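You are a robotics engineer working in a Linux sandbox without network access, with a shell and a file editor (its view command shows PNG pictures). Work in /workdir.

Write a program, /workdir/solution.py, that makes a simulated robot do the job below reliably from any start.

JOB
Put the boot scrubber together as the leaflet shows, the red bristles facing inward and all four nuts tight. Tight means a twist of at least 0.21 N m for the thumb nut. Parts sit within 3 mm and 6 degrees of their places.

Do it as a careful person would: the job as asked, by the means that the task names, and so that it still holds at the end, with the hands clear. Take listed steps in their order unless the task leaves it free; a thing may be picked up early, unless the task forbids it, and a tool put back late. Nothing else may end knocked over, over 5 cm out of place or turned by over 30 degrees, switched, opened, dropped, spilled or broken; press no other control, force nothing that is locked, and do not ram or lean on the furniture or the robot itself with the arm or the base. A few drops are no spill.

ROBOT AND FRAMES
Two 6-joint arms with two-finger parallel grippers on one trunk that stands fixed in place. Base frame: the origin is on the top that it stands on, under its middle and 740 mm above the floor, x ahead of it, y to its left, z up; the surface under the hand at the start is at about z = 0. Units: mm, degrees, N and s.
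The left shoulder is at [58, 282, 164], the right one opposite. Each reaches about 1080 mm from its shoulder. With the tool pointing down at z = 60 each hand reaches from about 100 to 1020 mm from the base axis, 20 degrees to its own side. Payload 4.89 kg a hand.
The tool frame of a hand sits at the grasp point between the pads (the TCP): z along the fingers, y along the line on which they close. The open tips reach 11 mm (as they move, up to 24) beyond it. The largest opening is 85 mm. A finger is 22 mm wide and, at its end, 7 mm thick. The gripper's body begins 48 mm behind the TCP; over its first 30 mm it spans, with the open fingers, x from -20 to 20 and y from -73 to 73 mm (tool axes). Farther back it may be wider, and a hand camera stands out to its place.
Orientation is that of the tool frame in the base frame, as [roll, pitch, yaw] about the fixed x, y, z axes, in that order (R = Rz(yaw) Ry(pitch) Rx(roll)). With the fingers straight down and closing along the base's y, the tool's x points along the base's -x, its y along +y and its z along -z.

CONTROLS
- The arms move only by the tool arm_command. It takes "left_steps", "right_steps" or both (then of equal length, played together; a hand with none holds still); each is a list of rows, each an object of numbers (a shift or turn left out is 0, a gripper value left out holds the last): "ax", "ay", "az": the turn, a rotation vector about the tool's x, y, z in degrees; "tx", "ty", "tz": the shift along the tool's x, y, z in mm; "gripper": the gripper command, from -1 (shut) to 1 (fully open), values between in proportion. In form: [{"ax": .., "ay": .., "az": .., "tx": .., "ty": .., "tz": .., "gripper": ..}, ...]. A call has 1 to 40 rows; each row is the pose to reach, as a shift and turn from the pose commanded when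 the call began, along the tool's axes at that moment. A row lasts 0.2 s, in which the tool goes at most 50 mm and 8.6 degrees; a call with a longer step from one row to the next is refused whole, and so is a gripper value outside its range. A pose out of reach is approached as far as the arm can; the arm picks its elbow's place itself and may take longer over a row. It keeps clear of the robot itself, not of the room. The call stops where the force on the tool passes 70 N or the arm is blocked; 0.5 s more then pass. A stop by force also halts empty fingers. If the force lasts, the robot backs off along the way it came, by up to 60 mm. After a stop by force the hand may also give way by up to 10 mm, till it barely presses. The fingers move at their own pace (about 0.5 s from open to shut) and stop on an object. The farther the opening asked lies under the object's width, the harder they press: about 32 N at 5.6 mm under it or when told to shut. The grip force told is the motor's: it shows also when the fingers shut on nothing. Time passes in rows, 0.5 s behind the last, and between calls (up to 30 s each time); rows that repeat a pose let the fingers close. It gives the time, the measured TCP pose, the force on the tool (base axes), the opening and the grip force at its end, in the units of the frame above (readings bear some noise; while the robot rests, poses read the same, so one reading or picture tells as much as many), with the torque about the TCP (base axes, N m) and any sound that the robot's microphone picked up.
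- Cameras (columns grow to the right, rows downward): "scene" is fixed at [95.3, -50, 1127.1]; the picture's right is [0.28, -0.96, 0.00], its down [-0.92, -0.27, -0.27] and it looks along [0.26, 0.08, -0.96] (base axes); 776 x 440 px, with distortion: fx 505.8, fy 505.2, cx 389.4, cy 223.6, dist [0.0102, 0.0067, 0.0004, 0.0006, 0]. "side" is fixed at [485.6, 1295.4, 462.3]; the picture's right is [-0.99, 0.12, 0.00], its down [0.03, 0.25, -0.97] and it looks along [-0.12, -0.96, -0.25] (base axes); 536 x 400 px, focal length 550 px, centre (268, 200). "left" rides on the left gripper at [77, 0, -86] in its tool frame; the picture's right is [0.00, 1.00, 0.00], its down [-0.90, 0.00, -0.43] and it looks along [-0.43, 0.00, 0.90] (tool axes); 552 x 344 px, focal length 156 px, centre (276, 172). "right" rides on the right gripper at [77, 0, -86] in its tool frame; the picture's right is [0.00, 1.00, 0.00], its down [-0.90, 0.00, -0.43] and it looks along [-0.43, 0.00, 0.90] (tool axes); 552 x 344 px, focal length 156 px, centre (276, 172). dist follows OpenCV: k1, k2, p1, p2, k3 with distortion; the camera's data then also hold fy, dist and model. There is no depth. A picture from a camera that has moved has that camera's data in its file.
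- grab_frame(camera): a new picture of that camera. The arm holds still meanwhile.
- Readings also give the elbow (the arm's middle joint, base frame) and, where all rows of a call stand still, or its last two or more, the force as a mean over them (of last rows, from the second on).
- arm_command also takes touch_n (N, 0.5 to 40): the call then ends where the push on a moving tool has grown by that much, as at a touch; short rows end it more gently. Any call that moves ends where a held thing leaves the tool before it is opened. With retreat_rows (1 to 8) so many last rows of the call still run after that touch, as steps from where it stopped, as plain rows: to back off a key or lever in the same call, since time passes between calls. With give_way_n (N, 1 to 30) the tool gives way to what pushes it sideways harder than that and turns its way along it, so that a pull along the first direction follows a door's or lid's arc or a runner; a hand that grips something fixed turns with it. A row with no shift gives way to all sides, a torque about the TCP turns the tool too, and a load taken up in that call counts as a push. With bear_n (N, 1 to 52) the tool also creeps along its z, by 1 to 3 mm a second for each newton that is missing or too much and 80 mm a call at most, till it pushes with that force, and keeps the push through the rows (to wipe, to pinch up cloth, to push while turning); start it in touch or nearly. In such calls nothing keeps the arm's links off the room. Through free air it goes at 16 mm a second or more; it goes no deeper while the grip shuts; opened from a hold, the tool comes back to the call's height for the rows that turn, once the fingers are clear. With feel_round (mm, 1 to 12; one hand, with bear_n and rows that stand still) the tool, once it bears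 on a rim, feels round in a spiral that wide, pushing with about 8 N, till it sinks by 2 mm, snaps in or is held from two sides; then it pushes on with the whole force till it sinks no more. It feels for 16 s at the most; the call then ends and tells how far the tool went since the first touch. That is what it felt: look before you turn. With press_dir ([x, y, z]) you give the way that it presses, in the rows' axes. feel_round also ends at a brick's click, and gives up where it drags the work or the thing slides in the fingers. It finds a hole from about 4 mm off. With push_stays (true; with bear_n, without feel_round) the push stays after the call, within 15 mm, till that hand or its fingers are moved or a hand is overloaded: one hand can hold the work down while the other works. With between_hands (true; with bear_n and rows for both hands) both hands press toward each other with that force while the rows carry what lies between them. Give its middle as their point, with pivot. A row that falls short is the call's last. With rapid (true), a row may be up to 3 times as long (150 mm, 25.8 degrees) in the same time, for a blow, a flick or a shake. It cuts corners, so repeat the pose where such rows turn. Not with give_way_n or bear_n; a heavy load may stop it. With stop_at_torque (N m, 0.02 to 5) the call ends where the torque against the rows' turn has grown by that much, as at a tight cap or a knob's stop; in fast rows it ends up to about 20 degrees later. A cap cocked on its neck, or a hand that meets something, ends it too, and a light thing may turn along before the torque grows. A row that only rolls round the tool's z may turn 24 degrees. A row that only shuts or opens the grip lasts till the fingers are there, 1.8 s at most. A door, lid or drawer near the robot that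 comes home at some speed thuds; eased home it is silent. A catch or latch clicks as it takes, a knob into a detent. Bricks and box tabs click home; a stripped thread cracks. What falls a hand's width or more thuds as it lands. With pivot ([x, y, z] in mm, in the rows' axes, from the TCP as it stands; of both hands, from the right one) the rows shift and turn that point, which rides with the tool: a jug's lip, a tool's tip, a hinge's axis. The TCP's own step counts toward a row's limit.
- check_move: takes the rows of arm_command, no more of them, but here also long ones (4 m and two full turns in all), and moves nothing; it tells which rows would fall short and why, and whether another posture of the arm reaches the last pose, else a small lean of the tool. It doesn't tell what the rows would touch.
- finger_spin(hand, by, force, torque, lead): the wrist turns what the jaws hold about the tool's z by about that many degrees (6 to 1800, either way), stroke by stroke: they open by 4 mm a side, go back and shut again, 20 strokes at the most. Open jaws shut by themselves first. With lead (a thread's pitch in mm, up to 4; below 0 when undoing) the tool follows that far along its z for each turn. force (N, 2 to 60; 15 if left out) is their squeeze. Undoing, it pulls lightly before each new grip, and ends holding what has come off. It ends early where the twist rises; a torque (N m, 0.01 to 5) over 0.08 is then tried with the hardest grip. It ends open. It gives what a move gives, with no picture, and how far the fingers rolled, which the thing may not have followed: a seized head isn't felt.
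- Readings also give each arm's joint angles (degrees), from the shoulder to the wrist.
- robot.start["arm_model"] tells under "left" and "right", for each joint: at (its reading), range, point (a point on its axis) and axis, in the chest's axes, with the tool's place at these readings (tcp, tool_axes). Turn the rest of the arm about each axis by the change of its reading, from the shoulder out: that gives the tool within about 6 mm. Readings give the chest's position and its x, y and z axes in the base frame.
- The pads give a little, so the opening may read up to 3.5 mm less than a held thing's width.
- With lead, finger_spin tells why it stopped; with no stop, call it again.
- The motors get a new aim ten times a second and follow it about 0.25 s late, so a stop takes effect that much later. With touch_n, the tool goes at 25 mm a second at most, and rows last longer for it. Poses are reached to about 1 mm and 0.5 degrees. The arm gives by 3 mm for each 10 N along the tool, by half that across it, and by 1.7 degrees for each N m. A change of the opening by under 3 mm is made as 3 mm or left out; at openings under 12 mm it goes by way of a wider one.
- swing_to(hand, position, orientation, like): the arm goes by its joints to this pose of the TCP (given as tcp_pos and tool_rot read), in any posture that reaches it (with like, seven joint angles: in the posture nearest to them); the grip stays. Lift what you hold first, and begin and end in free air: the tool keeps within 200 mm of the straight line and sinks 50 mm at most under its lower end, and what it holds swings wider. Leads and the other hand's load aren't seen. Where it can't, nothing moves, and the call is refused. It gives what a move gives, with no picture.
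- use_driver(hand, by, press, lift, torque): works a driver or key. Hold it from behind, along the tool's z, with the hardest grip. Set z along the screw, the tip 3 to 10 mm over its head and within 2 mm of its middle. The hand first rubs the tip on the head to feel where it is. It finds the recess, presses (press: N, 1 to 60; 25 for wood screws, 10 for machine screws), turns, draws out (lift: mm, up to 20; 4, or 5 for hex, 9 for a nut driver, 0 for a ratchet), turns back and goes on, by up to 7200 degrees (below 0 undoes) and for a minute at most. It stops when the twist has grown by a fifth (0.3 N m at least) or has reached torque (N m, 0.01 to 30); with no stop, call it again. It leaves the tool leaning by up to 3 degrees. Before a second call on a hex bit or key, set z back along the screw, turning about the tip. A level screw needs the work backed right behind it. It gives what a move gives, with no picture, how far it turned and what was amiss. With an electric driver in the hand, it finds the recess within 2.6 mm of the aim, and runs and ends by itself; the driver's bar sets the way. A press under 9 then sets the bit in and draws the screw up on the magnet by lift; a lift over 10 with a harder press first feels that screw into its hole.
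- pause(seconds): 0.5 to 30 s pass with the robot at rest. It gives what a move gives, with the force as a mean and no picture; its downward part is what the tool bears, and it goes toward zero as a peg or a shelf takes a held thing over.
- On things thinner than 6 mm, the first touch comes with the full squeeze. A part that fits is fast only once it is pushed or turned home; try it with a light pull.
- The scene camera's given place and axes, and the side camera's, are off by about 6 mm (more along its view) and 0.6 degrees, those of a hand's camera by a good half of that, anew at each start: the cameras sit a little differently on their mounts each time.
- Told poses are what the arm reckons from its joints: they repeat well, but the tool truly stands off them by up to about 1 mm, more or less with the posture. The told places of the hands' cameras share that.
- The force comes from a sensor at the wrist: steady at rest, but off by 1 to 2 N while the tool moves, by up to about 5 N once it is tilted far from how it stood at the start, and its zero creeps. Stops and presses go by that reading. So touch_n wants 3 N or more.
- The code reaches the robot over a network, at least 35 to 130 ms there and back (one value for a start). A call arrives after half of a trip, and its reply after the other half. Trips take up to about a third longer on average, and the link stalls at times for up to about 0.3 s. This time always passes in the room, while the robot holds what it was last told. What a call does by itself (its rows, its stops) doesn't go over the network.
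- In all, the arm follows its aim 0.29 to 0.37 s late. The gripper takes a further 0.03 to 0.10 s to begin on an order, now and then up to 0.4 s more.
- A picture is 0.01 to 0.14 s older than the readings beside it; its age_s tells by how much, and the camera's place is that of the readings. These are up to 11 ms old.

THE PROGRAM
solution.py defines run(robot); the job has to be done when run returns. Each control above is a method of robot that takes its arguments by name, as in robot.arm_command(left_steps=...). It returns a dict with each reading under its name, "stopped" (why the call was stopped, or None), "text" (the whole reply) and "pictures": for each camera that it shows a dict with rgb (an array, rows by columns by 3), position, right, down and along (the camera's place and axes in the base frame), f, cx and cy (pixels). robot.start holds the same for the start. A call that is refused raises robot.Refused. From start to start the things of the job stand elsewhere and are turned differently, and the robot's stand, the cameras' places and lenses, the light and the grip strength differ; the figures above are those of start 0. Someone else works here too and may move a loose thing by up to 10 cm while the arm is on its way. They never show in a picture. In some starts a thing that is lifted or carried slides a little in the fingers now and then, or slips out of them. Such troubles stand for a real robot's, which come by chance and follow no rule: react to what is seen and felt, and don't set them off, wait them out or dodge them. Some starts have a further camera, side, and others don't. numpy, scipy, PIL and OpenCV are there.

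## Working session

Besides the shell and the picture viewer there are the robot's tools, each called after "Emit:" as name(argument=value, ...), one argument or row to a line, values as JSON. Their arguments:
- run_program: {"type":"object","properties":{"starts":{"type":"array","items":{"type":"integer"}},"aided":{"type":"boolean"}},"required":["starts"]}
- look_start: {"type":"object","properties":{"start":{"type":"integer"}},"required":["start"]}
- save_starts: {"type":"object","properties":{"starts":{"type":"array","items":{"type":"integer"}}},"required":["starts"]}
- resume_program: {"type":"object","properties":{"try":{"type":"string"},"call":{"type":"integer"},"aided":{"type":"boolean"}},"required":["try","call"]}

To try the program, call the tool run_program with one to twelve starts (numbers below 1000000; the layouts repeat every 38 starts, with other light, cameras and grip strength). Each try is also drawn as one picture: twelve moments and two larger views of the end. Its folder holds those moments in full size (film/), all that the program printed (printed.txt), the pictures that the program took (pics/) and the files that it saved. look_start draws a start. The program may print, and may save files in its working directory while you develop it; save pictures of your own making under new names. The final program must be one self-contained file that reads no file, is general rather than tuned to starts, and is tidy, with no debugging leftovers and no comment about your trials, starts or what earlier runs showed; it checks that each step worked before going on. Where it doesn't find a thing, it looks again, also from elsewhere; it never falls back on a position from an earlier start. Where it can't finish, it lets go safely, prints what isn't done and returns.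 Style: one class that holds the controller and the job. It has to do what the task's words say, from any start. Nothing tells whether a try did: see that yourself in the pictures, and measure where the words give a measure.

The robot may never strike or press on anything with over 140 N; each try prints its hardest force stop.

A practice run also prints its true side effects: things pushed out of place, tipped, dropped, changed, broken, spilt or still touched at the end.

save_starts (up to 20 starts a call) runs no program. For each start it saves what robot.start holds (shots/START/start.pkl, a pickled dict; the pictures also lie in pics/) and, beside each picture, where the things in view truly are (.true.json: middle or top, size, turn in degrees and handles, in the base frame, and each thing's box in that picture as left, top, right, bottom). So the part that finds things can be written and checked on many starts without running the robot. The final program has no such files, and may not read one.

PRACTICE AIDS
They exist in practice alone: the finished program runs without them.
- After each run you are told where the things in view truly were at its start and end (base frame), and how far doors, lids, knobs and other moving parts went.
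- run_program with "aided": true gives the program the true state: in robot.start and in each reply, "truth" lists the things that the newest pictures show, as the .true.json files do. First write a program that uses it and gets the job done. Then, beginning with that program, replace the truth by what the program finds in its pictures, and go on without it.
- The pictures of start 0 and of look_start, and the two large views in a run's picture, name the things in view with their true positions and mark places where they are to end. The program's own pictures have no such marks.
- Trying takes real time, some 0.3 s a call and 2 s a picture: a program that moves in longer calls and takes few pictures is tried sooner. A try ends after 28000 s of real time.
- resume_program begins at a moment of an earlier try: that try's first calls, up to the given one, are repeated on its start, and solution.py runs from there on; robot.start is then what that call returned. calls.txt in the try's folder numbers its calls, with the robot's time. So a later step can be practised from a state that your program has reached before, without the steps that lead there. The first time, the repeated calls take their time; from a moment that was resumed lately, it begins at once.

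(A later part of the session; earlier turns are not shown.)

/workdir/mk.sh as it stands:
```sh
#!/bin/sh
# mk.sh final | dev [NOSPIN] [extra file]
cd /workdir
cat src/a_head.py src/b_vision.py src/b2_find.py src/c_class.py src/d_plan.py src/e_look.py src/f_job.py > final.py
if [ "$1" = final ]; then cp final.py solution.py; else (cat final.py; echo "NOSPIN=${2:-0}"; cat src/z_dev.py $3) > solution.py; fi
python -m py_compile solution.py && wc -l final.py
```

View /workdir/v/a.png

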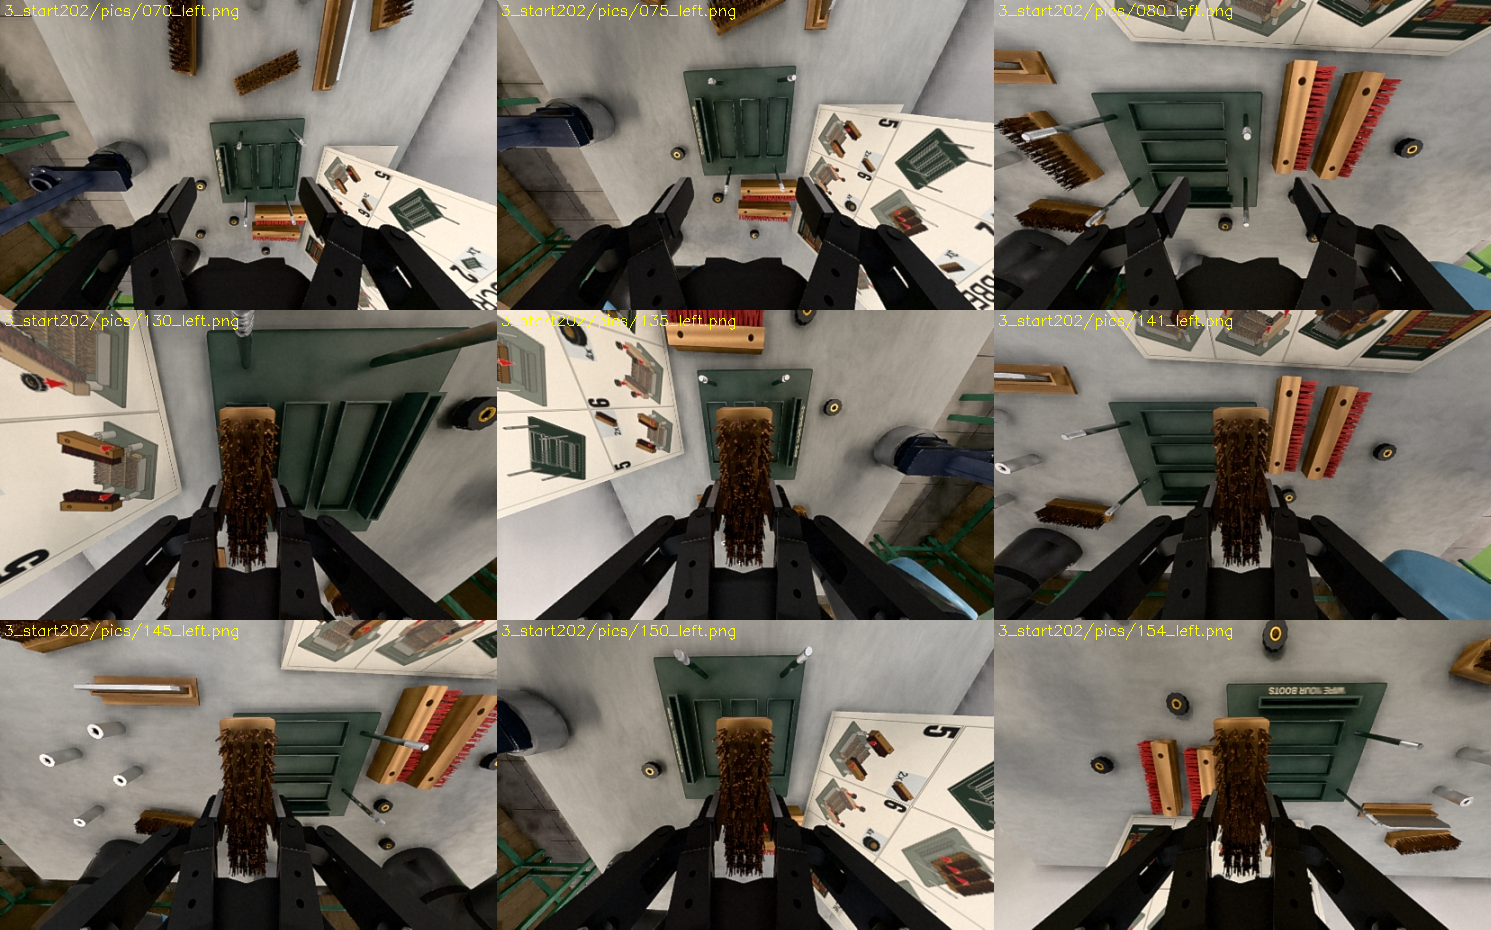

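```bash
cd /workdir && ./mk.sh dev 1 && cat src/a_head.py src/c_class.py
```

```text
1485 final.py
"""Assembles the boot scrubber: sole brushes, mud plate, sleeves, side brushes, thumb nuts.

A tool "state" is [x, y, z, heading, lean, roll]; with the three angles at 0 the fingers point
down and the hand camera is on the robot's side. A "frame" is a 4 x 4 pose. A part's frame has
its origin in the middle of its underside, x along its length and z up. Units: mm, degrees, N.
"""
import itertools
from types import SimpleNamespace as Record

import cv2
import numpy as np
from scipy import ndimage
from scipy.optimize import least_squares
from scipy.spatial.transform import Rotation

# The robot. The right arm is the mirror image of the left one.
SIDE = {"left": 1, "right": -1}
SHOULDER, SHOULDER_SWEEP = np.array([60.0, 420.0, 164.0]), 219.0
UPPER_ARM, FOREARM, WRIST_OFFSET, WRIST_LINK, HAND_LENGTH = 425.0, 392.0, 134.0, 100.0, 242.0
CAMERA = np.array([77.0, 0.0, -86.0])
PARK = np.array([200.0, 860.0, 230.0, 0.0, 0.0, 0.0])
LOOKOUTS = np.array([[350, 620, 260, -90, 0, 0], [380, 370, 260, -90, 0, 0], [330, 100, 260, -90, 0, 0]], float)
HUBS = [(330, 200), (400, 420), (230, 130), (330, 650)]
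WIDE_OPEN = 85.0
OVER_PARTS, OVER_STUDS, SAG, HOVER = 66.0, 142.0, 13.0, 30.0
UP = np.array([0.0, 0.0, 1.0])

# The kit, in the leaflet's order. size: the part's box; seats: x, y, z and turn in the frame of the
# base, whose origin is under the middle pocket; period: the turn after which it fits again; entry: the
# height of its underside where it first meets the base; proud: how high it may seem to sit when it is in.
BASE_TOP, STUD_TOP = 16.0, 114.0
STUDS = [(100, -58), (100, 58), (-100, 58), (-100, -58)]
KIT = {
    "sole brush": Record(size=(130, 36, 45), round=False, period=180, entry=25.0, proud=3.0,
                         seats=[(0, y, BASE_TOP, 0) for y in (58, -58, 0)]),
    "mud plate": Record(size=(140, 5, 52), round=False, period=180, entry=36.0, proud=6.0,
                        seats=[(0, -106, BASE_TOP, 0)]),
    "spacer sleeve": Record(size=(22, 22, 46), round=True, period=15, entry=STUD_TOP, proud=14.0,
                            seats=[(x, y, BASE_TOP, 0) for x, y in STUDS]),
    "side brush": Record(size=(160, 54, 36), round=False, period=360, entry=STUD_TOP, proud=4.0,
                         seats=[(87, 0, 62, 90), (-87, 0, 62, -90)]),
    "thumb nut": Record(size=(33, 33, 19), round=True, period=15, entry=STUD_TOP, proud=3.0,
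                        seats=[(x, y, 105.5, 0) for x, y in STUDS]),
}
HOLDER_FLOOR = 6.0
BENCH_MIDDLE, BENCH_HALF = np.array([310.0, 50.0]), np.array([420.0, 790.0])
SEARCH_SPOTS = np.array(list(itertools.product((110, 340, 560), (-640, -430, -220, 0, 220, 430, 640), [0])), float)
NUT_PITCH, NUT_RUN, NUT_TORQUE = 1.25, 7.5, 0.36
LEAFLET_SIZE, LEAFLET_LEAN = (420.0, 297.0), 27.0


def frame(x=0.0, y=0.0, z=0.0, yaw=0.0, pitch=0.0, roll=0.0):
    result = np.eye(4)
    result[:3, :3] = Rotation.from_euler("ZYX", [yaw, pitch, roll], degrees=True).as_matrix()
    result[:3, 3] = x, y, z
    return result


def apply(pose, points):
    return np.asarray(points, float) @ pose[:3, :3].T + pose[:3, 3]


def yaw_of(pose):
    return np.degrees(np.arctan2(pose[1, 0], pose[0, 0]))


def wrap(angle, period=360.0):
    return (angle + period / 2) % period - period / 2


def norm(vectors):
    return np.linalg.norm(vectors, axis=-1)


def unit(vectors):
    return vectors / np.maximum(norm(vectors), 1e-9)[..., None]


def tool_axes(states):
    angles = np.asarray(states)[..., 3:] * [1, -1, 1]
    return Rotation.from_euler("ZYX", angles, degrees=True).as_matrix() * [-1, 1, -1]


def tool_frame(states):
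    states = np.asarray(states, float)
    result = np.zeros(states.shape[:-1] + (4, 4)) + np.eye(4)
    result[..., :3, :3], result[..., :3, 3] = tool_axes(states), states[..., :3]
    return result


def state_of(tools):
    angles = Rotation.from_matrix(tools[..., :3, :3] * [-1, 1, -1]).as_euler("ZYX", degrees=True)
    return np.concatenate([tools[..., :3, 3], angles * [1, -1, 1]], -1)


def tilt_of(pose):
    return np.degrees(np.arccos(min(pose[2, 2], 1.0)))


def apart(one, other):
    """The distance between two poses, seen from above."""
    return norm((one - other)[:2, 3])


def other_hand(hand):
    return "left" if hand == "right" else "right"


def mirrored(states, hand):
    side = SIDE[hand]
    return np.asarray(states, float) * [1, side, 1, side, 1, side]


def raised(state, by):
    return state + np.array([0, 0, by, 0, 0, 0])


def backed(states, by):
    """The states drawn back along the fingers."""
    result = np.array(states, float)
    result[..., :3] -= by * tool_axes(result)[..., 2]
    return result


def tip_reach(opening):
    """How far the fingertips stand out beyond the TCP."""
    return np.sqrt(57.5 ** 2 - (opening / 2 - 5.5) ** 2) - 33.0


def hand_balls(opening):
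    """Balls (x, y, z, radius) in the tool frame that cover the fingers, gripper, camera and wrist."""
    half, tip = opening / 2, tip_reach(opening)
    finger = [(half + 3.7, tip - 4, 4), (half + 3.7, tip - 13, 4), (half + 5, tip - 23, 5.5),
              (half + 9, tip - 34, 8), (half + 18, tip - 46, 10), (half + 22, tip - 58, 11), (half / 2 + 38, -70, 14)]
    balls = [(x, side * y, z, r) for y, z, r in finger for x in (-8, 0, 8) for side in (-1, 1)]
    balls += [(0, 0, z, 42) for z in (-100, -140, -190, -245)]
    balls += [(55, 0, -105, 14), (84, -8, -100, 20), (84, 8, -100, 20)]
    return np.array(balls, float)


def load_balls(load):
    """Small balls in the tool frame along the edges and the underside of a held part."""
    if load is None:
        return np.zeros((0, 4))
    length, width, height = KIT[load.kind].size
    xs, ys = (np.linspace(2 - side / 2, side / 2 - 2, side // 12 + 2) for side in (length, width))
    points = [*itertools.product(xs, ys, [2]), *itertools.product(xs[[0, -1]], ys[[0, -1]], [height - 2])]
    return np.c_[apply(load.held, points), np.full(len(points), 2.0)]


def carried(states, balls):
    """Where the middle of each ball is in each state."""
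    return states[:, :3] + np.einsum("nij,kj->kni", tool_axes(states), balls[:, :3])


def lowest(states, balls):
    return (carried(states, balls)[..., 2] - balls[:, 3:]).min(0)


def holding_states(pose, held, step):
    """The states in which a part, held like this, has the pose, turned about the vertical by multiples of step."""
    states = state_of(pose @ np.linalg.inv(held)) + np.outer(np.arange(-360, 361, step), [0, 0, 0, 1, 0, 0])
    states[:, :3] = pose[:3, 3] - tool_axes(states) @ held[:3, 3]
    return states[np.abs(states[:, 3]) < 290]


def segment_distance(points, start, end):
    along = end - start
    share = np.clip(((points - start) * along).sum(-1) / (along * along).sum(-1), 0, 1)
    return norm(points - start - share[..., None] * along)


def sampled(waypoints, step, turn):
    """States along the waypoints, without the first, at most step mm and turn degrees apart."""
    states = []
    for a, b in zip(waypoints[:-1], waypoints[1:]):
        count = int(np.ceil(max(norm((b - a)[:3]) / step, np.abs(b - a)[3:].sum() / turn) - 1e-6))
        states += [a + (b - a) * (i + 1) / count for i in range(count)]
    return np.array(states or [waypoints[-1]])


def effort(waypoints):
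    steps = np.diff(waypoints, axis=0)
    return (np.maximum(norm(steps[:, :3]), 5.6 * np.abs(steps[:, 3:]).sum(1)) + 0.2 * norm(steps[:, :3])).sum()


def arm_links(hand, states):
    """The arm's posture for each state, mirrored onto the left arm."""
    states = mirrored(states, hand)
    axes = tool_axes(states)
    wrist = states[:, :3] - HAND_LENGTH * axes[..., 2]
    out = wrist - SHOULDER
    radius = np.maximum(norm(out[:, :2]), WRIST_OFFSET)
    pan = np.arctan2(out[:, 1], out[:, 0]) + np.arcsin(WRIST_OFFSET / radius)
    ahead = np.c_[np.cos(pan), np.sin(pan), 0 * pan]
    inward = np.cross(ahead, UP)
    link = unit(np.cross(inward, axes[..., 2]))
    knee = wrist - WRIST_LINK * link
    far, high = ((knee - SHOULDER) * ahead).sum(1), knee[:, 2] - SHOULDER[2]
    bend = np.arccos(np.clip((far ** 2 + high ** 2 - UPPER_ARM ** 2 - FOREARM ** 2)
                             / (2 * UPPER_ARM * FOREARM), -1, 1))
    lift = np.arctan2(far, high) - np.arctan2(FOREARM * np.sin(bend), UPPER_ARM + FOREARM * np.cos(bend))
    elbow = SHOULDER + UPPER_ARM * (np.sin(lift)[:, None] * ahead + np.cos(lift)[:, None] * UP)
    twist = np.degrees(np.arctan2(-(link * axes[..., 1]).sum(1), -(link * axes[..., 0]).sum(1)))
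    unwound = states[:, 3] - np.degrees(pan)
    twist = unwound + wrap(twist - unwound)
    fixed = np.zeros_like(wrist)
    foot = fixed + SHOULDER * [1, 1, 0]
    trunk = [(foot, foot + 188 * UP, 65), (foot, foot + 34 * UP, 84),
             (fixed + SHOULDER, SHOULDER + 166 * inward, 61), (SHOULDER + 138 * inward, elbow + 138 * inward, 73),
             (fixed, fixed + 55 * UP, 38), (fixed + [-5, 0, 107], fixed + [-110, 0, 107], 20),
             (fixed + [-23, 0, 100], fixed + [-152, 0, 700], 22)]
    slack = np.min([170 - np.abs(twist), 3 * (159 - np.degrees(bend)), np.degrees(bend) - 12], axis=0)
    return Record(knee=knee, inward=inward, trunk=trunk, slack=slack)


class BootScrubberJob:
    def __init__(self, robot):
        self.robot = robot
        self.reading = dict(robot.start)
        self.state = {hand: self.measured_state(hand) for hand in SIDE}
        self.load = dict.fromkeys(SIDE)
        self.mount = {hand: np.zeros(6) for hand in SIDE}
        self.base = {}
        self.leaflet = self.holder = None
        self.loose, self.fitted, self.hunt = [], [], None
        self.knocked = False
        self.begin_search(np.r_[BENCH_MIDDLE, 0])

    # ---------------------------------------------------------------- driving the arms

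    def call(self, control, **arguments):
        """Runs a control of the robot; a refused call counts as one that was stopped."""
        try:
            reply = getattr(self.robot, control)(**arguments)
        except self.robot.Refused as refusal:
            reply = {"stopped": f"refused: {refusal}", "text": "refused"}
        self.reading.update(reply)
        return reply

    def measured_state(self, hand):
        state = state_of(frame(*self.reading[hand + "_tcp_pos"], *self.reading[hand + "_tool_rot"][::-1]))
        joints = self.reading[hand + "_joint angles"]
        unwound = SIDE[hand] * (joints[6] - joints[0])
        state[3] = unwound + wrap(state[3] - unwound)
        return state

    def width(self, hand):
        return self.reading[hand + "_gripper_width"]

    def holds(self, hand):
        """Whether the fingers are still as far apart as their load is wide."""
        load = self.load[hand]
        return load is not None and 0.75 * load.rest.width - 2 < self.width(hand) < load.rest.width + 5

    def rows(self, hand, states):
        start, axes = self.state[hand], tool_axes(self.state[hand])
        shifts = (states[:, :3] - start[:3]) @ axes
        turns = Rotation.from_matrix(axes.T @ tool_axes(states)).as_rotvec(degrees=True)
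        for before, turn in zip(turns, turns[1:]):
            turn[:] = min(turn, turn - 360 * unit(turn), key=lambda same: norm(same - before))
        return [dict(zip(("tx", "ty", "tz", "ax", "ay", "az"), row)) for row in np.c_[shifts, turns].tolist()]

    def move(self, hand, goal, step=45.0, opening=None, **options):
        """Goes straight to the goal; tells whether it got there."""
        states = sampled([self.state[hand], goal], step, 8.0)
        for batch in np.array_split(states, len(states) // (21 if step > 10 else 40) + 1):
            rows = self.rows(hand, batch)
            if opening is not None:
                rows[0]["gripper"] = 2 * opening / WIDE_OPEN - 1
            reply = self.call("arm_command", **{hand + "_steps": rows}, **options)
            reached = self.measured_state(hand)
            if reply["stopped"] or np.abs(reached - batch[-1]).max() > 6:
                self.state[hand] = reached
                return False
            self.state[hand] = batch[-1]
        return True

    def feel_toward(self, hand, goal, force=6.0):
        """Goes slowly and stops at a touch; tells whether it got to the goal without one."""
        return self.move(hand, goal, step=4.5, touch_n=force)

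    def settle(self, hand):
        self.call("pause", seconds=0.5)
        self.state[hand] = self.measured_state(hand)

    def grip(self, hand, opening):
        self.call("arm_command", **{hand + "_steps": [{"gripper": 2 * opening / WIDE_OPEN - 1}]})

    def let_go(self, hand, spare=7.0, back=75.0):
        self.grip(hand, max(self.load[hand].rest.width, self.width(hand)) + spare)
        self.load[hand] = None
        self.move(hand, backed(self.state[hand], back), step=15.0)

    # ---------------------------------------------------------------- keeping clear

    def arm_room(self, hand, states, opening, load=None):
        """By how much each state keeps clear of the joints' ends and of the robot itself."""
        arm = arm_links(hand, states)
        half = opening / 2
        balls = [(0, 0, z, 44) for z in (-90, -130, -170)] + [(0, 0, -255, 34), (86, 0, -100, 11)]
        balls += [(0, side * y, z, 17) for side in (-1, 1) for y, z in ((half - 1, 2), (half + 11, -28), (half / 2 + 36, -67))]
        balls = np.r_[balls, load_balls(load) - [0, 0, 0, 10]]
        points = np.r_[carried(states, balls) * [1, SIDE[hand], 1], [arm.knee, arm.knee - 145 * arm.inward]]
        radii = np.r_[balls[:, 3], 47, 54][:, None]
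        gaps = [(segment_distance(points, a, b) - radii).min(0) - r for a, b, r in arm.trunk]
        return np.minimum(np.min(gaps, axis=0) - 15, 2 * arm.slack)

    def obstacles(self, hand, skip=None):
        """Boxes (frame of the underside, size, round or not) around everything on the bench."""
        boxes = [(part.pose, KIT[part.kind].size, KIT[part.kind].round) for part in self.loose if part is not skip]
        if self.base:
            base = self.base[hand]
            boxes += [(base @ frame(*seat), KIT[kind].size, KIT[kind].round) for kind, seat in self.fitted]
            boxes += [(base @ frame(x, y), (9, 9, STUD_TOP), True) for x, y in STUDS]
            boxes += [(base @ frame(y=-20.5), (250, 225, BASE_TOP), False), (base @ frame(y=-106), (152, 17, 36), False)]
        holders = [part.pose @ frame(z=-HOLDER_FLOOR) for part in self.loose if part.rest is IN_HOLDER]
        for holder in holders + [self.holder] * (self.holder is not None):
            boxes += [(holder, (160, 40, HOLDER_FLOOR), False), (holder, (152, 16, 24), False)]
        if self.leaflet is not None:
            boxes += [(self.leaflet @ frame(pitch=LEAFLET_LEAN), (16, LEAFLET_SIZE[0] + 20, LEAFLET_SIZE[1] + 15), False),
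                      (self.leaflet @ frame(x=135), (110, LEAFLET_SIZE[0], 150), False),
                      (frame(x=self.leaflet[0, 3] + 395), (400, 4000, 1500), False)]
        return boxes

    def clearance(self, hand, points, skip=None):
        """How far each point is from the nearest thing on the bench."""
        room = np.full(points.shape[:-1], 200.0)
        for pose, size, is_round in self.obstacles(hand, skip):
            half = np.array(size) / 2
            local = (points - pose[:3, 3]) @ pose[:3, :3] - half * UP
            beyond = np.abs(local) - half
            if is_round:
                beyond = np.stack([norm(local[..., :2]) - half[0], beyond[..., 2]], -1)
            room = np.minimum(room, norm(np.maximum(beyond, 0)) + np.minimum(beyond.max(-1), 0))
        return room

    def hand_room(self, hand, states, opening, load=None, skip=None):
        """By how much the hand, its load, the wrist and the shoulder keep clear of the things."""
        arm, balls = arm_links(hand, states), np.r_[hand_balls(opening), load_balls(load)]
        joints = np.array([arm.knee, arm.knee - 145 * arm.inward, SHOULDER + 158 * arm.inward]) * [1, SIDE[hand], 1]
        room = self.clearance(hand, np.r_[carried(states, balls), joints], skip)
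        return (room - np.r_[balls[:, 3], 60, 60, 46][:, None]).min(0)

    def routes(self, hand, start, goal, opening, berth=0.0):
        """Simple ways to the goal that pass over the things; short ones that also clear the studs come first.

        berth: how much more room they give the robot itself between their ends.
        """
        load = self.load[hand]
        hubs = [None] + [mirrored([x, y, 0, 0, 0, 0], hand) for x, y in HUBS]
        ways = [[start, goal]]
        for height, hub, rise, sink in itertools.product((0, 130, 160, 195, 260, 330), hubs, (1, 0), (1, 0)):
            height = height or max(start[2], goal[2])
            way = [start] + [raised(start, height - start[2])] * (rise * int(height > start[2] + 2))
            if hub is not None:
                way.append(np.r_[hub[:2], height, (start[3] + goal[3]) / 2, 0, 0])
            ways.append(way + [raised(goal, height - goal[2])] * (sink * int(height > goal[2] + 2)) + [goal])
        ways = {np.array(way).tobytes(): way for way in ways}.values()
        low_ways = []
        for way in sorted(ways, key=effort):
            states = np.r_[[start], sampled(way, 10.0, 5.0)]
            away = [norm((states - end)[:, :2]) + np.abs(states - end)[:, 3:].sum(1) for end in (start, goal)]
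            low = lowest(states, np.r_[hand_balls(opening), load_balls(load)])
            climb = np.minimum(low[0] + 3 * np.maximum(away[0] - 6, 0), low[-1] + 3 * np.maximum(away[1] - 6, 0)) - 1
            if (low < np.minimum(climb, OVER_PARTS + (SAG if load else 0))).any():
                continue
            room = self.arm_room(hand, states, opening, load)
            if (room - berth * np.clip(np.minimum(*away) / 120 - 0.2, 0, 1)).min() < min(8, room[0] - 1, room[-1] - 1):
                continue
            room = self.hand_room(hand, states, opening, load)
            spare = np.minimum(min(room[0] - 2, 3) + 0.25 * away[0], min(room[-1] - 2, 3) + 0.25 * away[1])
            if (room < np.minimum(spare, 18)).any():
                continue
            if norm((goal - start)[:2]) < 130 or (low >= np.minimum(climb, OVER_STUDS)).all():
                yield way
            else:
                low_ways.append(way)
        yield from low_ways

    def way_out(self, hand, state, opening):
        """A state near a cramped one, from which the hand can rise freely."""
        def freedom(end):
            states = sampled([state, end, raised(end, 100)], 10.0, 5.0)
            room = np.minimum(*(check(hand, states, opening, self.load[hand]) for check in (self.arm_room, self.hand_room)))
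            return min(room.min(), 20) + np.minimum(room, 20).mean()

        return max((state + np.r_[reach * frame(yaw=yaw)[:2, 0], rise, 0, 0, 0]
                    for reach, rise in ((1, 30), (50, 50), (50, 15), (110, 30)) for yaw in range(0, 360, 30)), key=freedom)

    def way_to(self, hand, goal, opening, onward=()):
        """The first route that the controller would follow, also on to the onward states; or None."""
        def ways(start, wide):
            for berth in (0, 20, 45):
                yield from itertools.islice(self.routes(hand, start, goal, wide, berth), 3)
            ends = [self.way_out(hand, end, wide) for end in (start, goal)]
            for berth in (0, 35):
                yield from ([start, *middle, goal] for middle in itertools.islice(self.routes(hand, *ends, wide, berth), 3))

        for way in ways(self.state[hand], max(self.width(hand), opening or 0)):
            rows = self.rows(hand, sampled([*way, *onward], 150.0, 45.0))
            verdict = self.call("check_move", **{hand + "_steps": rows})["text"]
            if verdict != "refused" and "would fall short" not in verdict:
                return way[1:]
        return None

    def travel(self, hand, goal, opening=None, onward=()):
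        """Takes the hand to the goal with the other one out of the way; tells whether it got there."""
        if goal[1] * SIDE[hand] < PARK[1] and not self.load[other_hand(hand)]:
            self.park(other_hand(hand))
        way = self.way_to(hand, goal, opening, onward)
        care = {"step": 5.0, "touch_n": 15} if self.knocked else {}
        if way is None or all(self.move(hand, state, opening=opening, **care) for state in way):
            return way is not None
        self.knocked |= any(words in str(self.reading["stopped"]) for words in ("passed its limit", "was blocked"))
        return False

    def park(self, hand):
        if self.state[hand][1] * SIDE[hand] < PARK[1] - 10:
            self.travel(hand, mirrored(PARK, hand))
```

Emit:
run_program(
  starts=[202,200,206],
  aided=true,
)

```text
start 202: the program ran to its end; ended at 745 s after 619 calls; force stops 0; side effects: none; picture: runs/024_start202/film.png
truly, at the start (base frame, mm): boot scrubber base middle [356.0, -21.0, 57.0], turned -87.0 degrees; sole brush middle [213.0, 263.0, 23.0], turned -100.0 degrees; sole brush middle [565.0, 334.0, 23.0], turned -77.0 degrees; sole brush middle [366.0, 197.0, 23.0], turned 22.0 degrees; mud plate middle [490.0, 247.0, 32.0], turned -89.0 degrees; side brush middle [430.0, -198.0, 18.0], turned -90.0 degrees; side brush middle [421.0, -280.0, 18.0], turned -93.0 degrees; spacer sleeve middle [344.0, 310.0, 23.0], turned -166.0 degrees; spacer sleeve middle [378.0, 420.0, 23.0], turned -26.0 degrees; spacer sleeve middle [430.0, 318.0, 23.0], turned -125.0 degrees; spacer sleeve middle [239.0, 432.0, 23.0], turned 95.0 degrees; thumb nut middle [396.0, -397.0, 10.0], turned 24.0 degrees; thumb nut middle [281.0, -230.0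, 10.0], turned 0.0 degrees; thumb nut middle [158.0, -297.0, 10.0], turned 61.0 degrees; thumb nut middle [191.0, -83.0, 10.0], turned 36.0 degrees; leaflet middle [623.0, -174.0, 133.0], turned -90.0 degrees
truly, at the end (base frame, mm): boot scrubber base middle [356.0, -21.0, 57.0], turned -88.0 degrees; sole brush middle [376.0, -19.0, 39.0], turned -88.0 degrees; sole brush middle [318.0, -23.0, 39.0], turned -88.0 degrees; sole brush middle [434.0, -18.0, 39.0], turned 92.0 degrees; mud plate middle [271.0, -24.0, 42.0], turned -87.0 degrees; side brush middle [373.0, 66.0, 80.0], turned -88.0 degrees; side brush middle [381.0, -107.0, 80.0], turned 92.0 degrees; spacer sleeve middle [430.0, 82.0, 39.0], turned -136.0 degrees; spacer sleeve middle [314.0, 78.0, 39.0], turned 10.0 degrees; thumb nut middle [430.0, 82.0, 115.0], turned 27.0 degrees; thumb nut middle [323.0, -122.0, 115.0], turned 2.0 degrees; thumb nut middle [314.0, 77.0, 115.0], turned 64.0 degrees; thumb nut middle [439.0, -117.0, 115.0], turned 38.0 degrees

start 200: the program ran to its end; ended at 910 s after 620 calls; force stops 0; side effects: none; picture: runs/024_start200/film.png
truly, at the start (base frame, mm): boot scrubber base middle [190.0, 154.0, 57.0], turned -96.0 degrees; sole brush middle [155.0, 578.0, 23.0], turned -55.0 degrees; sole brush middle [357.0, 592.0, 23.0], turned 131.0 degrees; sole brush middle [286.0, 426.0, 23.0], turned 94.0 degrees; mud plate middle [456.0, 435.0, 32.0], turned -67.0 degrees; side brush middle [416.0, 25.0, 18.0], turned -86.0 degrees; side brush middle [438.0, -65.0, 18.0], turned 99.0 degrees; spacer sleeve middle [493.0, 615.0, 23.0], turned 126.0 degrees; spacer sleeve middle [363.0, 495.0, 23.0], turned -153.0 degrees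; spacer sleeve middle [537.0, 470.0, 23.0], turned 21.0 degrees; spacer sleeve middle [421.0, 296.0, 23.0], turned 5.0 degrees; thumb nut middle [110.0, -78.0, 10.0], turned -124.0 degrees; thumb nut middle [313.0, -50.0, 10.0], turned 124.0 degrees; thumb nut middle [253.0, -52.0, 10.0], turned 5.0 degrees; thumb nut middle [367.0, -203.0, 10.0], turned 160.0 degrees; leaflet middle [647.0, 121.0, 133.0], turned -91.0 degrees
truly, at the end (base frame, mm): boot scrubber base middle [200.0, 141.0, 57.0], turned -95.0 degrees; sole brush middle [220.0, 139.0, 39.0], turned -95.0 degrees; sole brush middle [278.0, 134.0, 39.0], turned 85.0 degrees; sole brush middle [163.0, 144.0, 39.0], turned 85.0 degrees; mud plate middle [115.0, 148.0, 42.0], turned -95.0 degrees; side brush middle [213.0, 53.0, 80.0], turned 85.0 degrees; side brush middle [229.0, 226.0, 80.0], turned -94.0 degrees; spacer sleeve middle [270.0, 34.0, 39.0], turned 120.0 degrees; spacer sleeve middle [172.0, 243.0, 39.0], turned -132.0 degrees; spacer sleeve middle [155.0, 45.0, 39.0], turned 17.0 degrees; spacer sleeve middle [287.0, 234.0, 39.0], turned 1.0 degrees; thumb nut middle [287.0, 234.0, 115.0], turned -129.0 degrees; thumb nut middle [155.0, 44.0, 115.0], turned 118.0 degrees; thumb nut middle [270.0, 35.0, 115.0], turned 0.0 degrees; thumb nut middle [171.0, 244.0, 115.0], turned 158.0 degrees

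start 206: the program ran to its end; ended at 808 s after 650 calls; force stops 0; side effects: none; picture: runs/024_start206/film.png
truly, at the start (base frame, mm): boot scrubber base middle [308.0, 20.0, 57.0], turned -90.0 degrees; sole brush middle [91.0, 195.0, 23.0], turned -124.0 degrees; sole brush middle [504.0, 450.0, 23.0], turned 22.0 degrees; sole brush middle [347.0, 274.0, 23.0], turned -96.0 degrees; mud plate middle [440.0, 280.0, 32.0], turned -101.0 degrees; side brush middle [380.0, -148.0, 18.0], turned -90.0 degrees; side brush middle [322.0, -288.0, 18.0], turned 11.0 degrees; spacer sleeve middle [255.0, 223.0, 23.0], turned -103.0 degrees; spacer sleeve middle [302.0, 375.0, 23.0], turned 50.0 degrees; spacer sleeve middle [588.0, 224.0, 23.0], turned -76.0 degrees; spacer sleeve middle [290.0, 518.0, 23.0], turned 14.0 degrees; thumb nut middle [224.0, -242.0, 10.0], turned -92.0 degrees; thumb nut middle [205.0, -295.0, 10.0], turned 172.0 degrees; thumb nut middle [153.0, -118.0, 10.0], turned -77.0 degrees; thumb nut middle [450.0, -444.0, 10.0], turned 53.0 degrees; leaflet middle [594.0, -61.0, 133.0], turned -88.0 degrees
truly, at the end (base frame, mm): boot scrubber base middle [308.0, 20.0, 57.0], turned -90.0 degrees; sole brush middle [328.0, 20.0, 39.0], turned -90.0 degrees; sole brush middle [271.0, 19.0, 39.0], turned 90.0 degrees; sole brush middle [386.0, 20.0, 39.0], turned -90.0 degrees; mud plate middle [222.0, 21.0, 42.0], turned -90.0 degrees; side brush middle [330.0, 106.0, 80.0], turned -91.0 degrees; side brush middle [328.0, -67.0, 80.0], turned 90.0 degrees; spacer sleeve middle [270.0, -80.0, 39.0], turned -104.0 degrees; spacer sleeve middle [387.0, 119.0, 39.0], turned 51.0 degrees; spacer sleeve middle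 [271.0, 120.0, 39.0], turned -84.0 degrees; spacer sleeve middle [386.0, -81.0, 39.0], turned 7.0 degrees; thumb nut middle [387.0, 119.0, 115.0], turned -92.0 degrees; thumb nut middle [271.0, 120.0, 115.0], turned -167.0 degrees; thumb nut middle [386.0, -81.0, 115.0], turned -77.0 degrees; thumb nut middle [270.0, -80.0, 115.0], turned 51.0 degrees
```

```bash
cd /workdir && for s in 202 200 206; do echo == $s; grep -i -E "locate_base|base_stayed|drag|TEXT|SHORT|NOWAY" runs/024_start$s/dev.txt | cut -c1-220 | head -30; done; cat vt.py; cat runs/023_start202/pics/130_left.json
```

```text
== 202
10 49 locate_base right [-2.5 -0.4 -7.9 -0.   0.1  0.1] -> None [376.  -20.9   0.  -87.5] mount [-2.5 -0.4 -7.9 -0.   0.1  0.1] like 0.50
20 101 locate_base left [ 2.1  4.   3.1 -0.  -0.3  0.2] -> None [376.2 -20.3   0.  -87.6] mount [ 2.1  4.   3.1 -0.  -0.3  0.2] like 0.54
24 133 base_stayed left <> -> True d 2.8 like 0.23
24 139 TEXT arm_command the left tool went since the first touch: [-1.0, 0.1, -7.0] | stopped in row 3 (left hand): it sank and bears again, or is held from two sides; the commanded pose is now the measured one
29 170 base_stayed left <> -> True d 0.8 like 0.46
29 182 TEXT arm_command the left tool went since the first touch: [-0.8, -0.1, -5.0] | stopped in row 3 (left hand): it sank and bears again, or is held from two sides; the commanded pose is now the measured one
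38 243 base_stayed left <> -> True d 1.4 like 0.51
38 255 TEXT arm_command the left tool went since the first touch: [-1.4, 2.2, -5.3] | stopped in row 3 (left hand): it sank and bears again, or is held from two sides; the commanded pose is now the measured one
43 283 base_stayed left <> -> True d 0.3 like 0.69
48 322 base_stayed left <> -> True d 2.0 like 0.68
53 359 base_stayed left <> -> True d 1.0 like 0.57
58 393 base_stayed left <> -> True d 1.0 like 0.72
68 461 base_stayed left <> -> True d 0.5 like 0.64
68 474 TEXT arm_command the left tool went since the first touch: [-1.3, 0.7, 0.0] | stopped in row 3 (left hand): it sank and bears again, or is held from two sides; the commanded pose is now the measured one
74 514 base_stayed right <> -> True d 0.8 like 0.82
83 585 base_stayed right <> -> True d 1.1 like 0.85
88 616 base_stayed right <> -> True d 0.6 like 0.90
93 643 base_stayed right <> -> True d 0.4 like 0.88
98 672 base_stayed right <> -> True d 0.9 like 0.84
107 730 base_stayed right <> -> True d 0.7 like 0.87
== 200
0 31 drag left [209.2  91.7  16. ] [ 19.9 -33.6   0. ] -3 -> None 
1 53 drag left [210.6  98.1  16. ] [ 23.2 -36.9   0. ] -3 -> None 
2 73 drag left [218.7  89.   16. ] [ 17.1 -27.6   0. ] -3 -> None 
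13 122 locate_base right [-1.4  4.2 -2.9 -0.1  0.1  0.1] -> None [219.6 139.4   0.  -94.1] mount [-1.4  4.2 -2.9 -0.1  0.1  0.1] like 0.74
23 188 locate_base left [ 2.6 -1.2 -0.   0.1  0.1  0.2] -> None [219.5 139.9   0.  -94.5] mount [ 2.6 -1.2 -0.   0.1  0.1  0.2] like 0.45
27 221 base_stayed left <> -> True d 2.5 like 0.49
36 288 base_stayed left <> -> True d 1.3 like 0.62
45 360 base_stayed left <> -> True d 1.2 like 0.67
50 392 base_stayed left <> -> True d 1.0 like 0.71
50 409 TEXT arm_command the left tool went since the first touch: [-1.2, -1.3, -0.1] | stopped in row 3 (left hand): it sank and bears again, or is held from two sides; the commanded pose is now the measured one
55 441 base_stayed left <> -> True d 1.1 like 0.74
60 481 base_stayed left <> -> True d 2.8 like 0.67
65 516 base_stayed left <> -> True d 1.7 like 0.77
70 551 base_stayed left <> -> True d 0.4 like 0.65
76 602 base_stayed left <> -> True d 1.3 like 0.80
81 638 base_stayed left <> -> True d 1.0 like 0.86
81 648 TEXT arm_command the left tool went since the first touch: [-0.2, -1.1, -31.4] | stopped in row 3 (left hand): it sank and bears again, or is held from two sides; the commanded pose is now the measured one
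86 674 base_stayed left <> -> True d 0.6 like 0.88
91 702 base_stayed left <> -> True d 1.8 like 0.90
96 730 base_stayed left <> -> True d 2.6 like 0.62
96 744 TEXT arm_command the left tool went since the first touch: [0.0, 0.0, -0.5] | stopped in row 3 (left hand): it sank and bears again, or is held from two sides; the commanded pose is now the measured one
97 750 TEXT arm_command the left upper arm leant on something, up to 34 N | stopped in row 5 (left hand): the arm was blocked; the commanded pose is now the measured one
97 750 SHORT [ -29.7 -276.8  -12.8   29.1   -0.2   -0.4] [330. 650. 195.  43.   0.   0.]
98 786 TEXT arm_command the left upper arm leant on something, up to 71 N | hardest press of base, trunk or arm so far: 63 N | stopped in row 4 (left hand): the arm was blocked (upper arm on something outside); the comma
98 789 TEXT arm_command the left upper arm leant on something, up to 14 N | hardest press of base, trunk or arm so far: 63 N
98 790 TEXT pause hardest press of base, trunk or arm so far: 63 N
99 791 TEXT arm_command hardest press of base, trunk or arm so far: 63 N
99 793 TEXT arm_command hardest press of base, trunk or arm so far: 63 N
99 795 TEXT arm_command hardest press of base, trunk or arm so far: 63 N
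99 796 TEXT pause hardest press of base, trunk or arm so far: 63 N
== 206
0 7 TEXT arm_command head pan, tilt: [10.5, 63.2]
0 10 TEXT arm_command head pan, tilt: [10.5, 63.2]
0 11 TEXT pause head pan, tilt: [10.5, 63.2]
1 13 TEXT arm_command head pan, tilt: [10.5, 63.2]
1 14 TEXT pause head pan, tilt: [10.5, 63.2]
2 17 TEXT arm_command head pan, tilt: [10.5, 63.2]
2 18 TEXT pause head pan, tilt: [10.5, 63.2]
3 20 TEXT arm_command head pan, tilt: [10.5, 63.2]
3 21 TEXT pause head pan, tilt: [10.5, 63.2]
4 25 TEXT arm_command head pan, tilt: [10.5, 63.2]
4 26 TEXT pause head pan, tilt: [10.5, 63.2]
5 27 TEXT arm_command head pan, tilt: [10.5, 63.2]
5 29 TEXT arm_command head pan, tilt: [10.5, 63.2]
5 30 TEXT pause head pan, tilt: [10.5, 63.2]
6 33 TEXT arm_command head pan, tilt: [10.5, 63.2]
6 34 TEXT pause head pan, tilt: [10.5, 63.2]
7 37 TEXT arm_command head pan, tilt: [10.5, 63.2]
7 38 TEXT pause head pan, tilt: [10.5, 63.2]
8 41 TEXT arm_command head pan, tilt: [10.5, 63.2]
8 42 TEXT pause head pan, tilt: [10.5, 63.2]
9 45 TEXT arm_command head pan, tilt: [10.5, 63.2]
9 46 TEXT pause head pan, tilt: [10.5, 63.2]
10 46 locate_base right [ 3.9 -0.9 -3.9 -0.2  0.   0.3] -> None [328.9  18.2   0.  -90.5] mount [ 3.9 -0.9 -3.9 -0.2  0.   0.3] like 0.62
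10 57 TEXT arm_command head pan, tilt: [10.5, 63.2]
10 59 TEXT arm_command head pan, tilt: [10.5, 63.2]
10 62 TEXT arm_command head pan, tilt: [10.5, 63.2]
10 63 TEXT pause head pan, tilt: [10.5, 63.2]
11 66 TEXT arm_command head pan, tilt: [10.5, 63.2]
11 67 TEXT pause head pan, tilt: [10.5, 63.2]
12 69 TEXT arm_command head pan, tilt: [10.5, 63.2]
import os
os.environ['OPENBLAS_NUM_THREADS']='1'
exec(open('src/a_head.py').read()+open('src/b_vision.py').read()+open('src/b2_find.py').read())
import pickle,time,sys
from mont import mont
cv2.setNumThreads(1)
np.set_printoptions(suppress=True,linewidth=200,precision=2)
def true_pose(t):
    k=t['name']; c=t['centre']
    if 'base' in k: return frame(c[0],c[1],0,t['yaw'])@frame(y=20.5)
    if k=='leaflet': return frame(c[0],c[1],0,t['yaw']+90)@frame(x=-96)
    return frame(c[0],c[1],t['foot_top_z'][0],t['yaw']-90*(k=='side brush'))
def load(s,run='009'): return pickle.load(open(f'runs/{run}_start{s}/log.pkl','rb'))
def first(L,name):
    return next((true_pose(t) for e in L for t in e['truth'] if name in t['name']),None)
def mk(e,mount,scene=(),body=[]): return make_view(e['pic'],mount,tool_frame(e['state']),e['width'],arm_solids(e['hand'],e['state'])+arm_solids(*[(h,mirrored(PARK,h)) for h in SIDE if h!=e['hand']][0]),scene)
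INV=np.linalg.inv(CHANNELS)
def show(im): return np.clip(im@INV*120,0,255).astype(np.uint8)[...,::-1].copy()
def pair(m,k=1):
    z=np.where(m.zone,1,.5)[...,None]
    return cv2.resize(np.hstack([show(m.seen*z),show(m.drawn*z),show((m.seen-m.drawn)*m.zone[...,None]*2+COLOURS[0])]),None,fx=k,fy=k,interpolation=cv2.INTER_NEAREST)
def startviews(s):
    st=pickle.load(open(f'shots/{s}/start.pkl','rb'))
    S={h:np.r_[st[h+'_tcp_pos'],0,0,0] for h in SIDE}; body=sum([arm_solids(h,S[h]) for h in SIDE],[])
    return [make_view(st['pictures'][c],np.zeros(6),tool_frame(S[h]),85,body,[]) for c,h in (('left','left'),('right','right'),('scene','left'))]
exec(''.join(open(f'src/{f}.py').read() for f in('c_class','d_plan','e_look','f_job')))
def rgb(e): return cv2.imdecode(e['png'],1)
def job(e):
    "the job as it stood at a logged picture, and the view"
    J=BootScrubberJob(Record(start=pickle.load(open('shots/0/start.pkl','rb')))); h=e['hand']
    J.state=dict(e['states']); J.reading[h+'_gripper_width']=e['width']; J.mount[h]=e['mount'].copy(); J.base=dict(e['base']); J.leaflet=e['leaflet']; J.holder=e['holder']; J.fitted=list(e['fitted'])
    J.loose=[Record(kind=RESTS[i].kind,rest=RESTS[i],pose=p,score=s) for i,p,s in e['loose']]
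    if e['load']: J.load[h]=Record(**e['load'],rest=[r for r in RESTS if r.kind==e['load']['kind']][0])
    return J,J.view_of(h,dict(e['pic'],rgb=rgb(e)))
{"position": [437.8, -95.5, 174.5], "right": [-0.9993, -0.0388, 0.0027], "down": [-0.0338, 0.9005, 0.4336], "along": [-0.0193, 0.4333, -0.9011], "f": 155.9, "cx": 276.0, "cy": 172.0, "age_s": 0.041}
```

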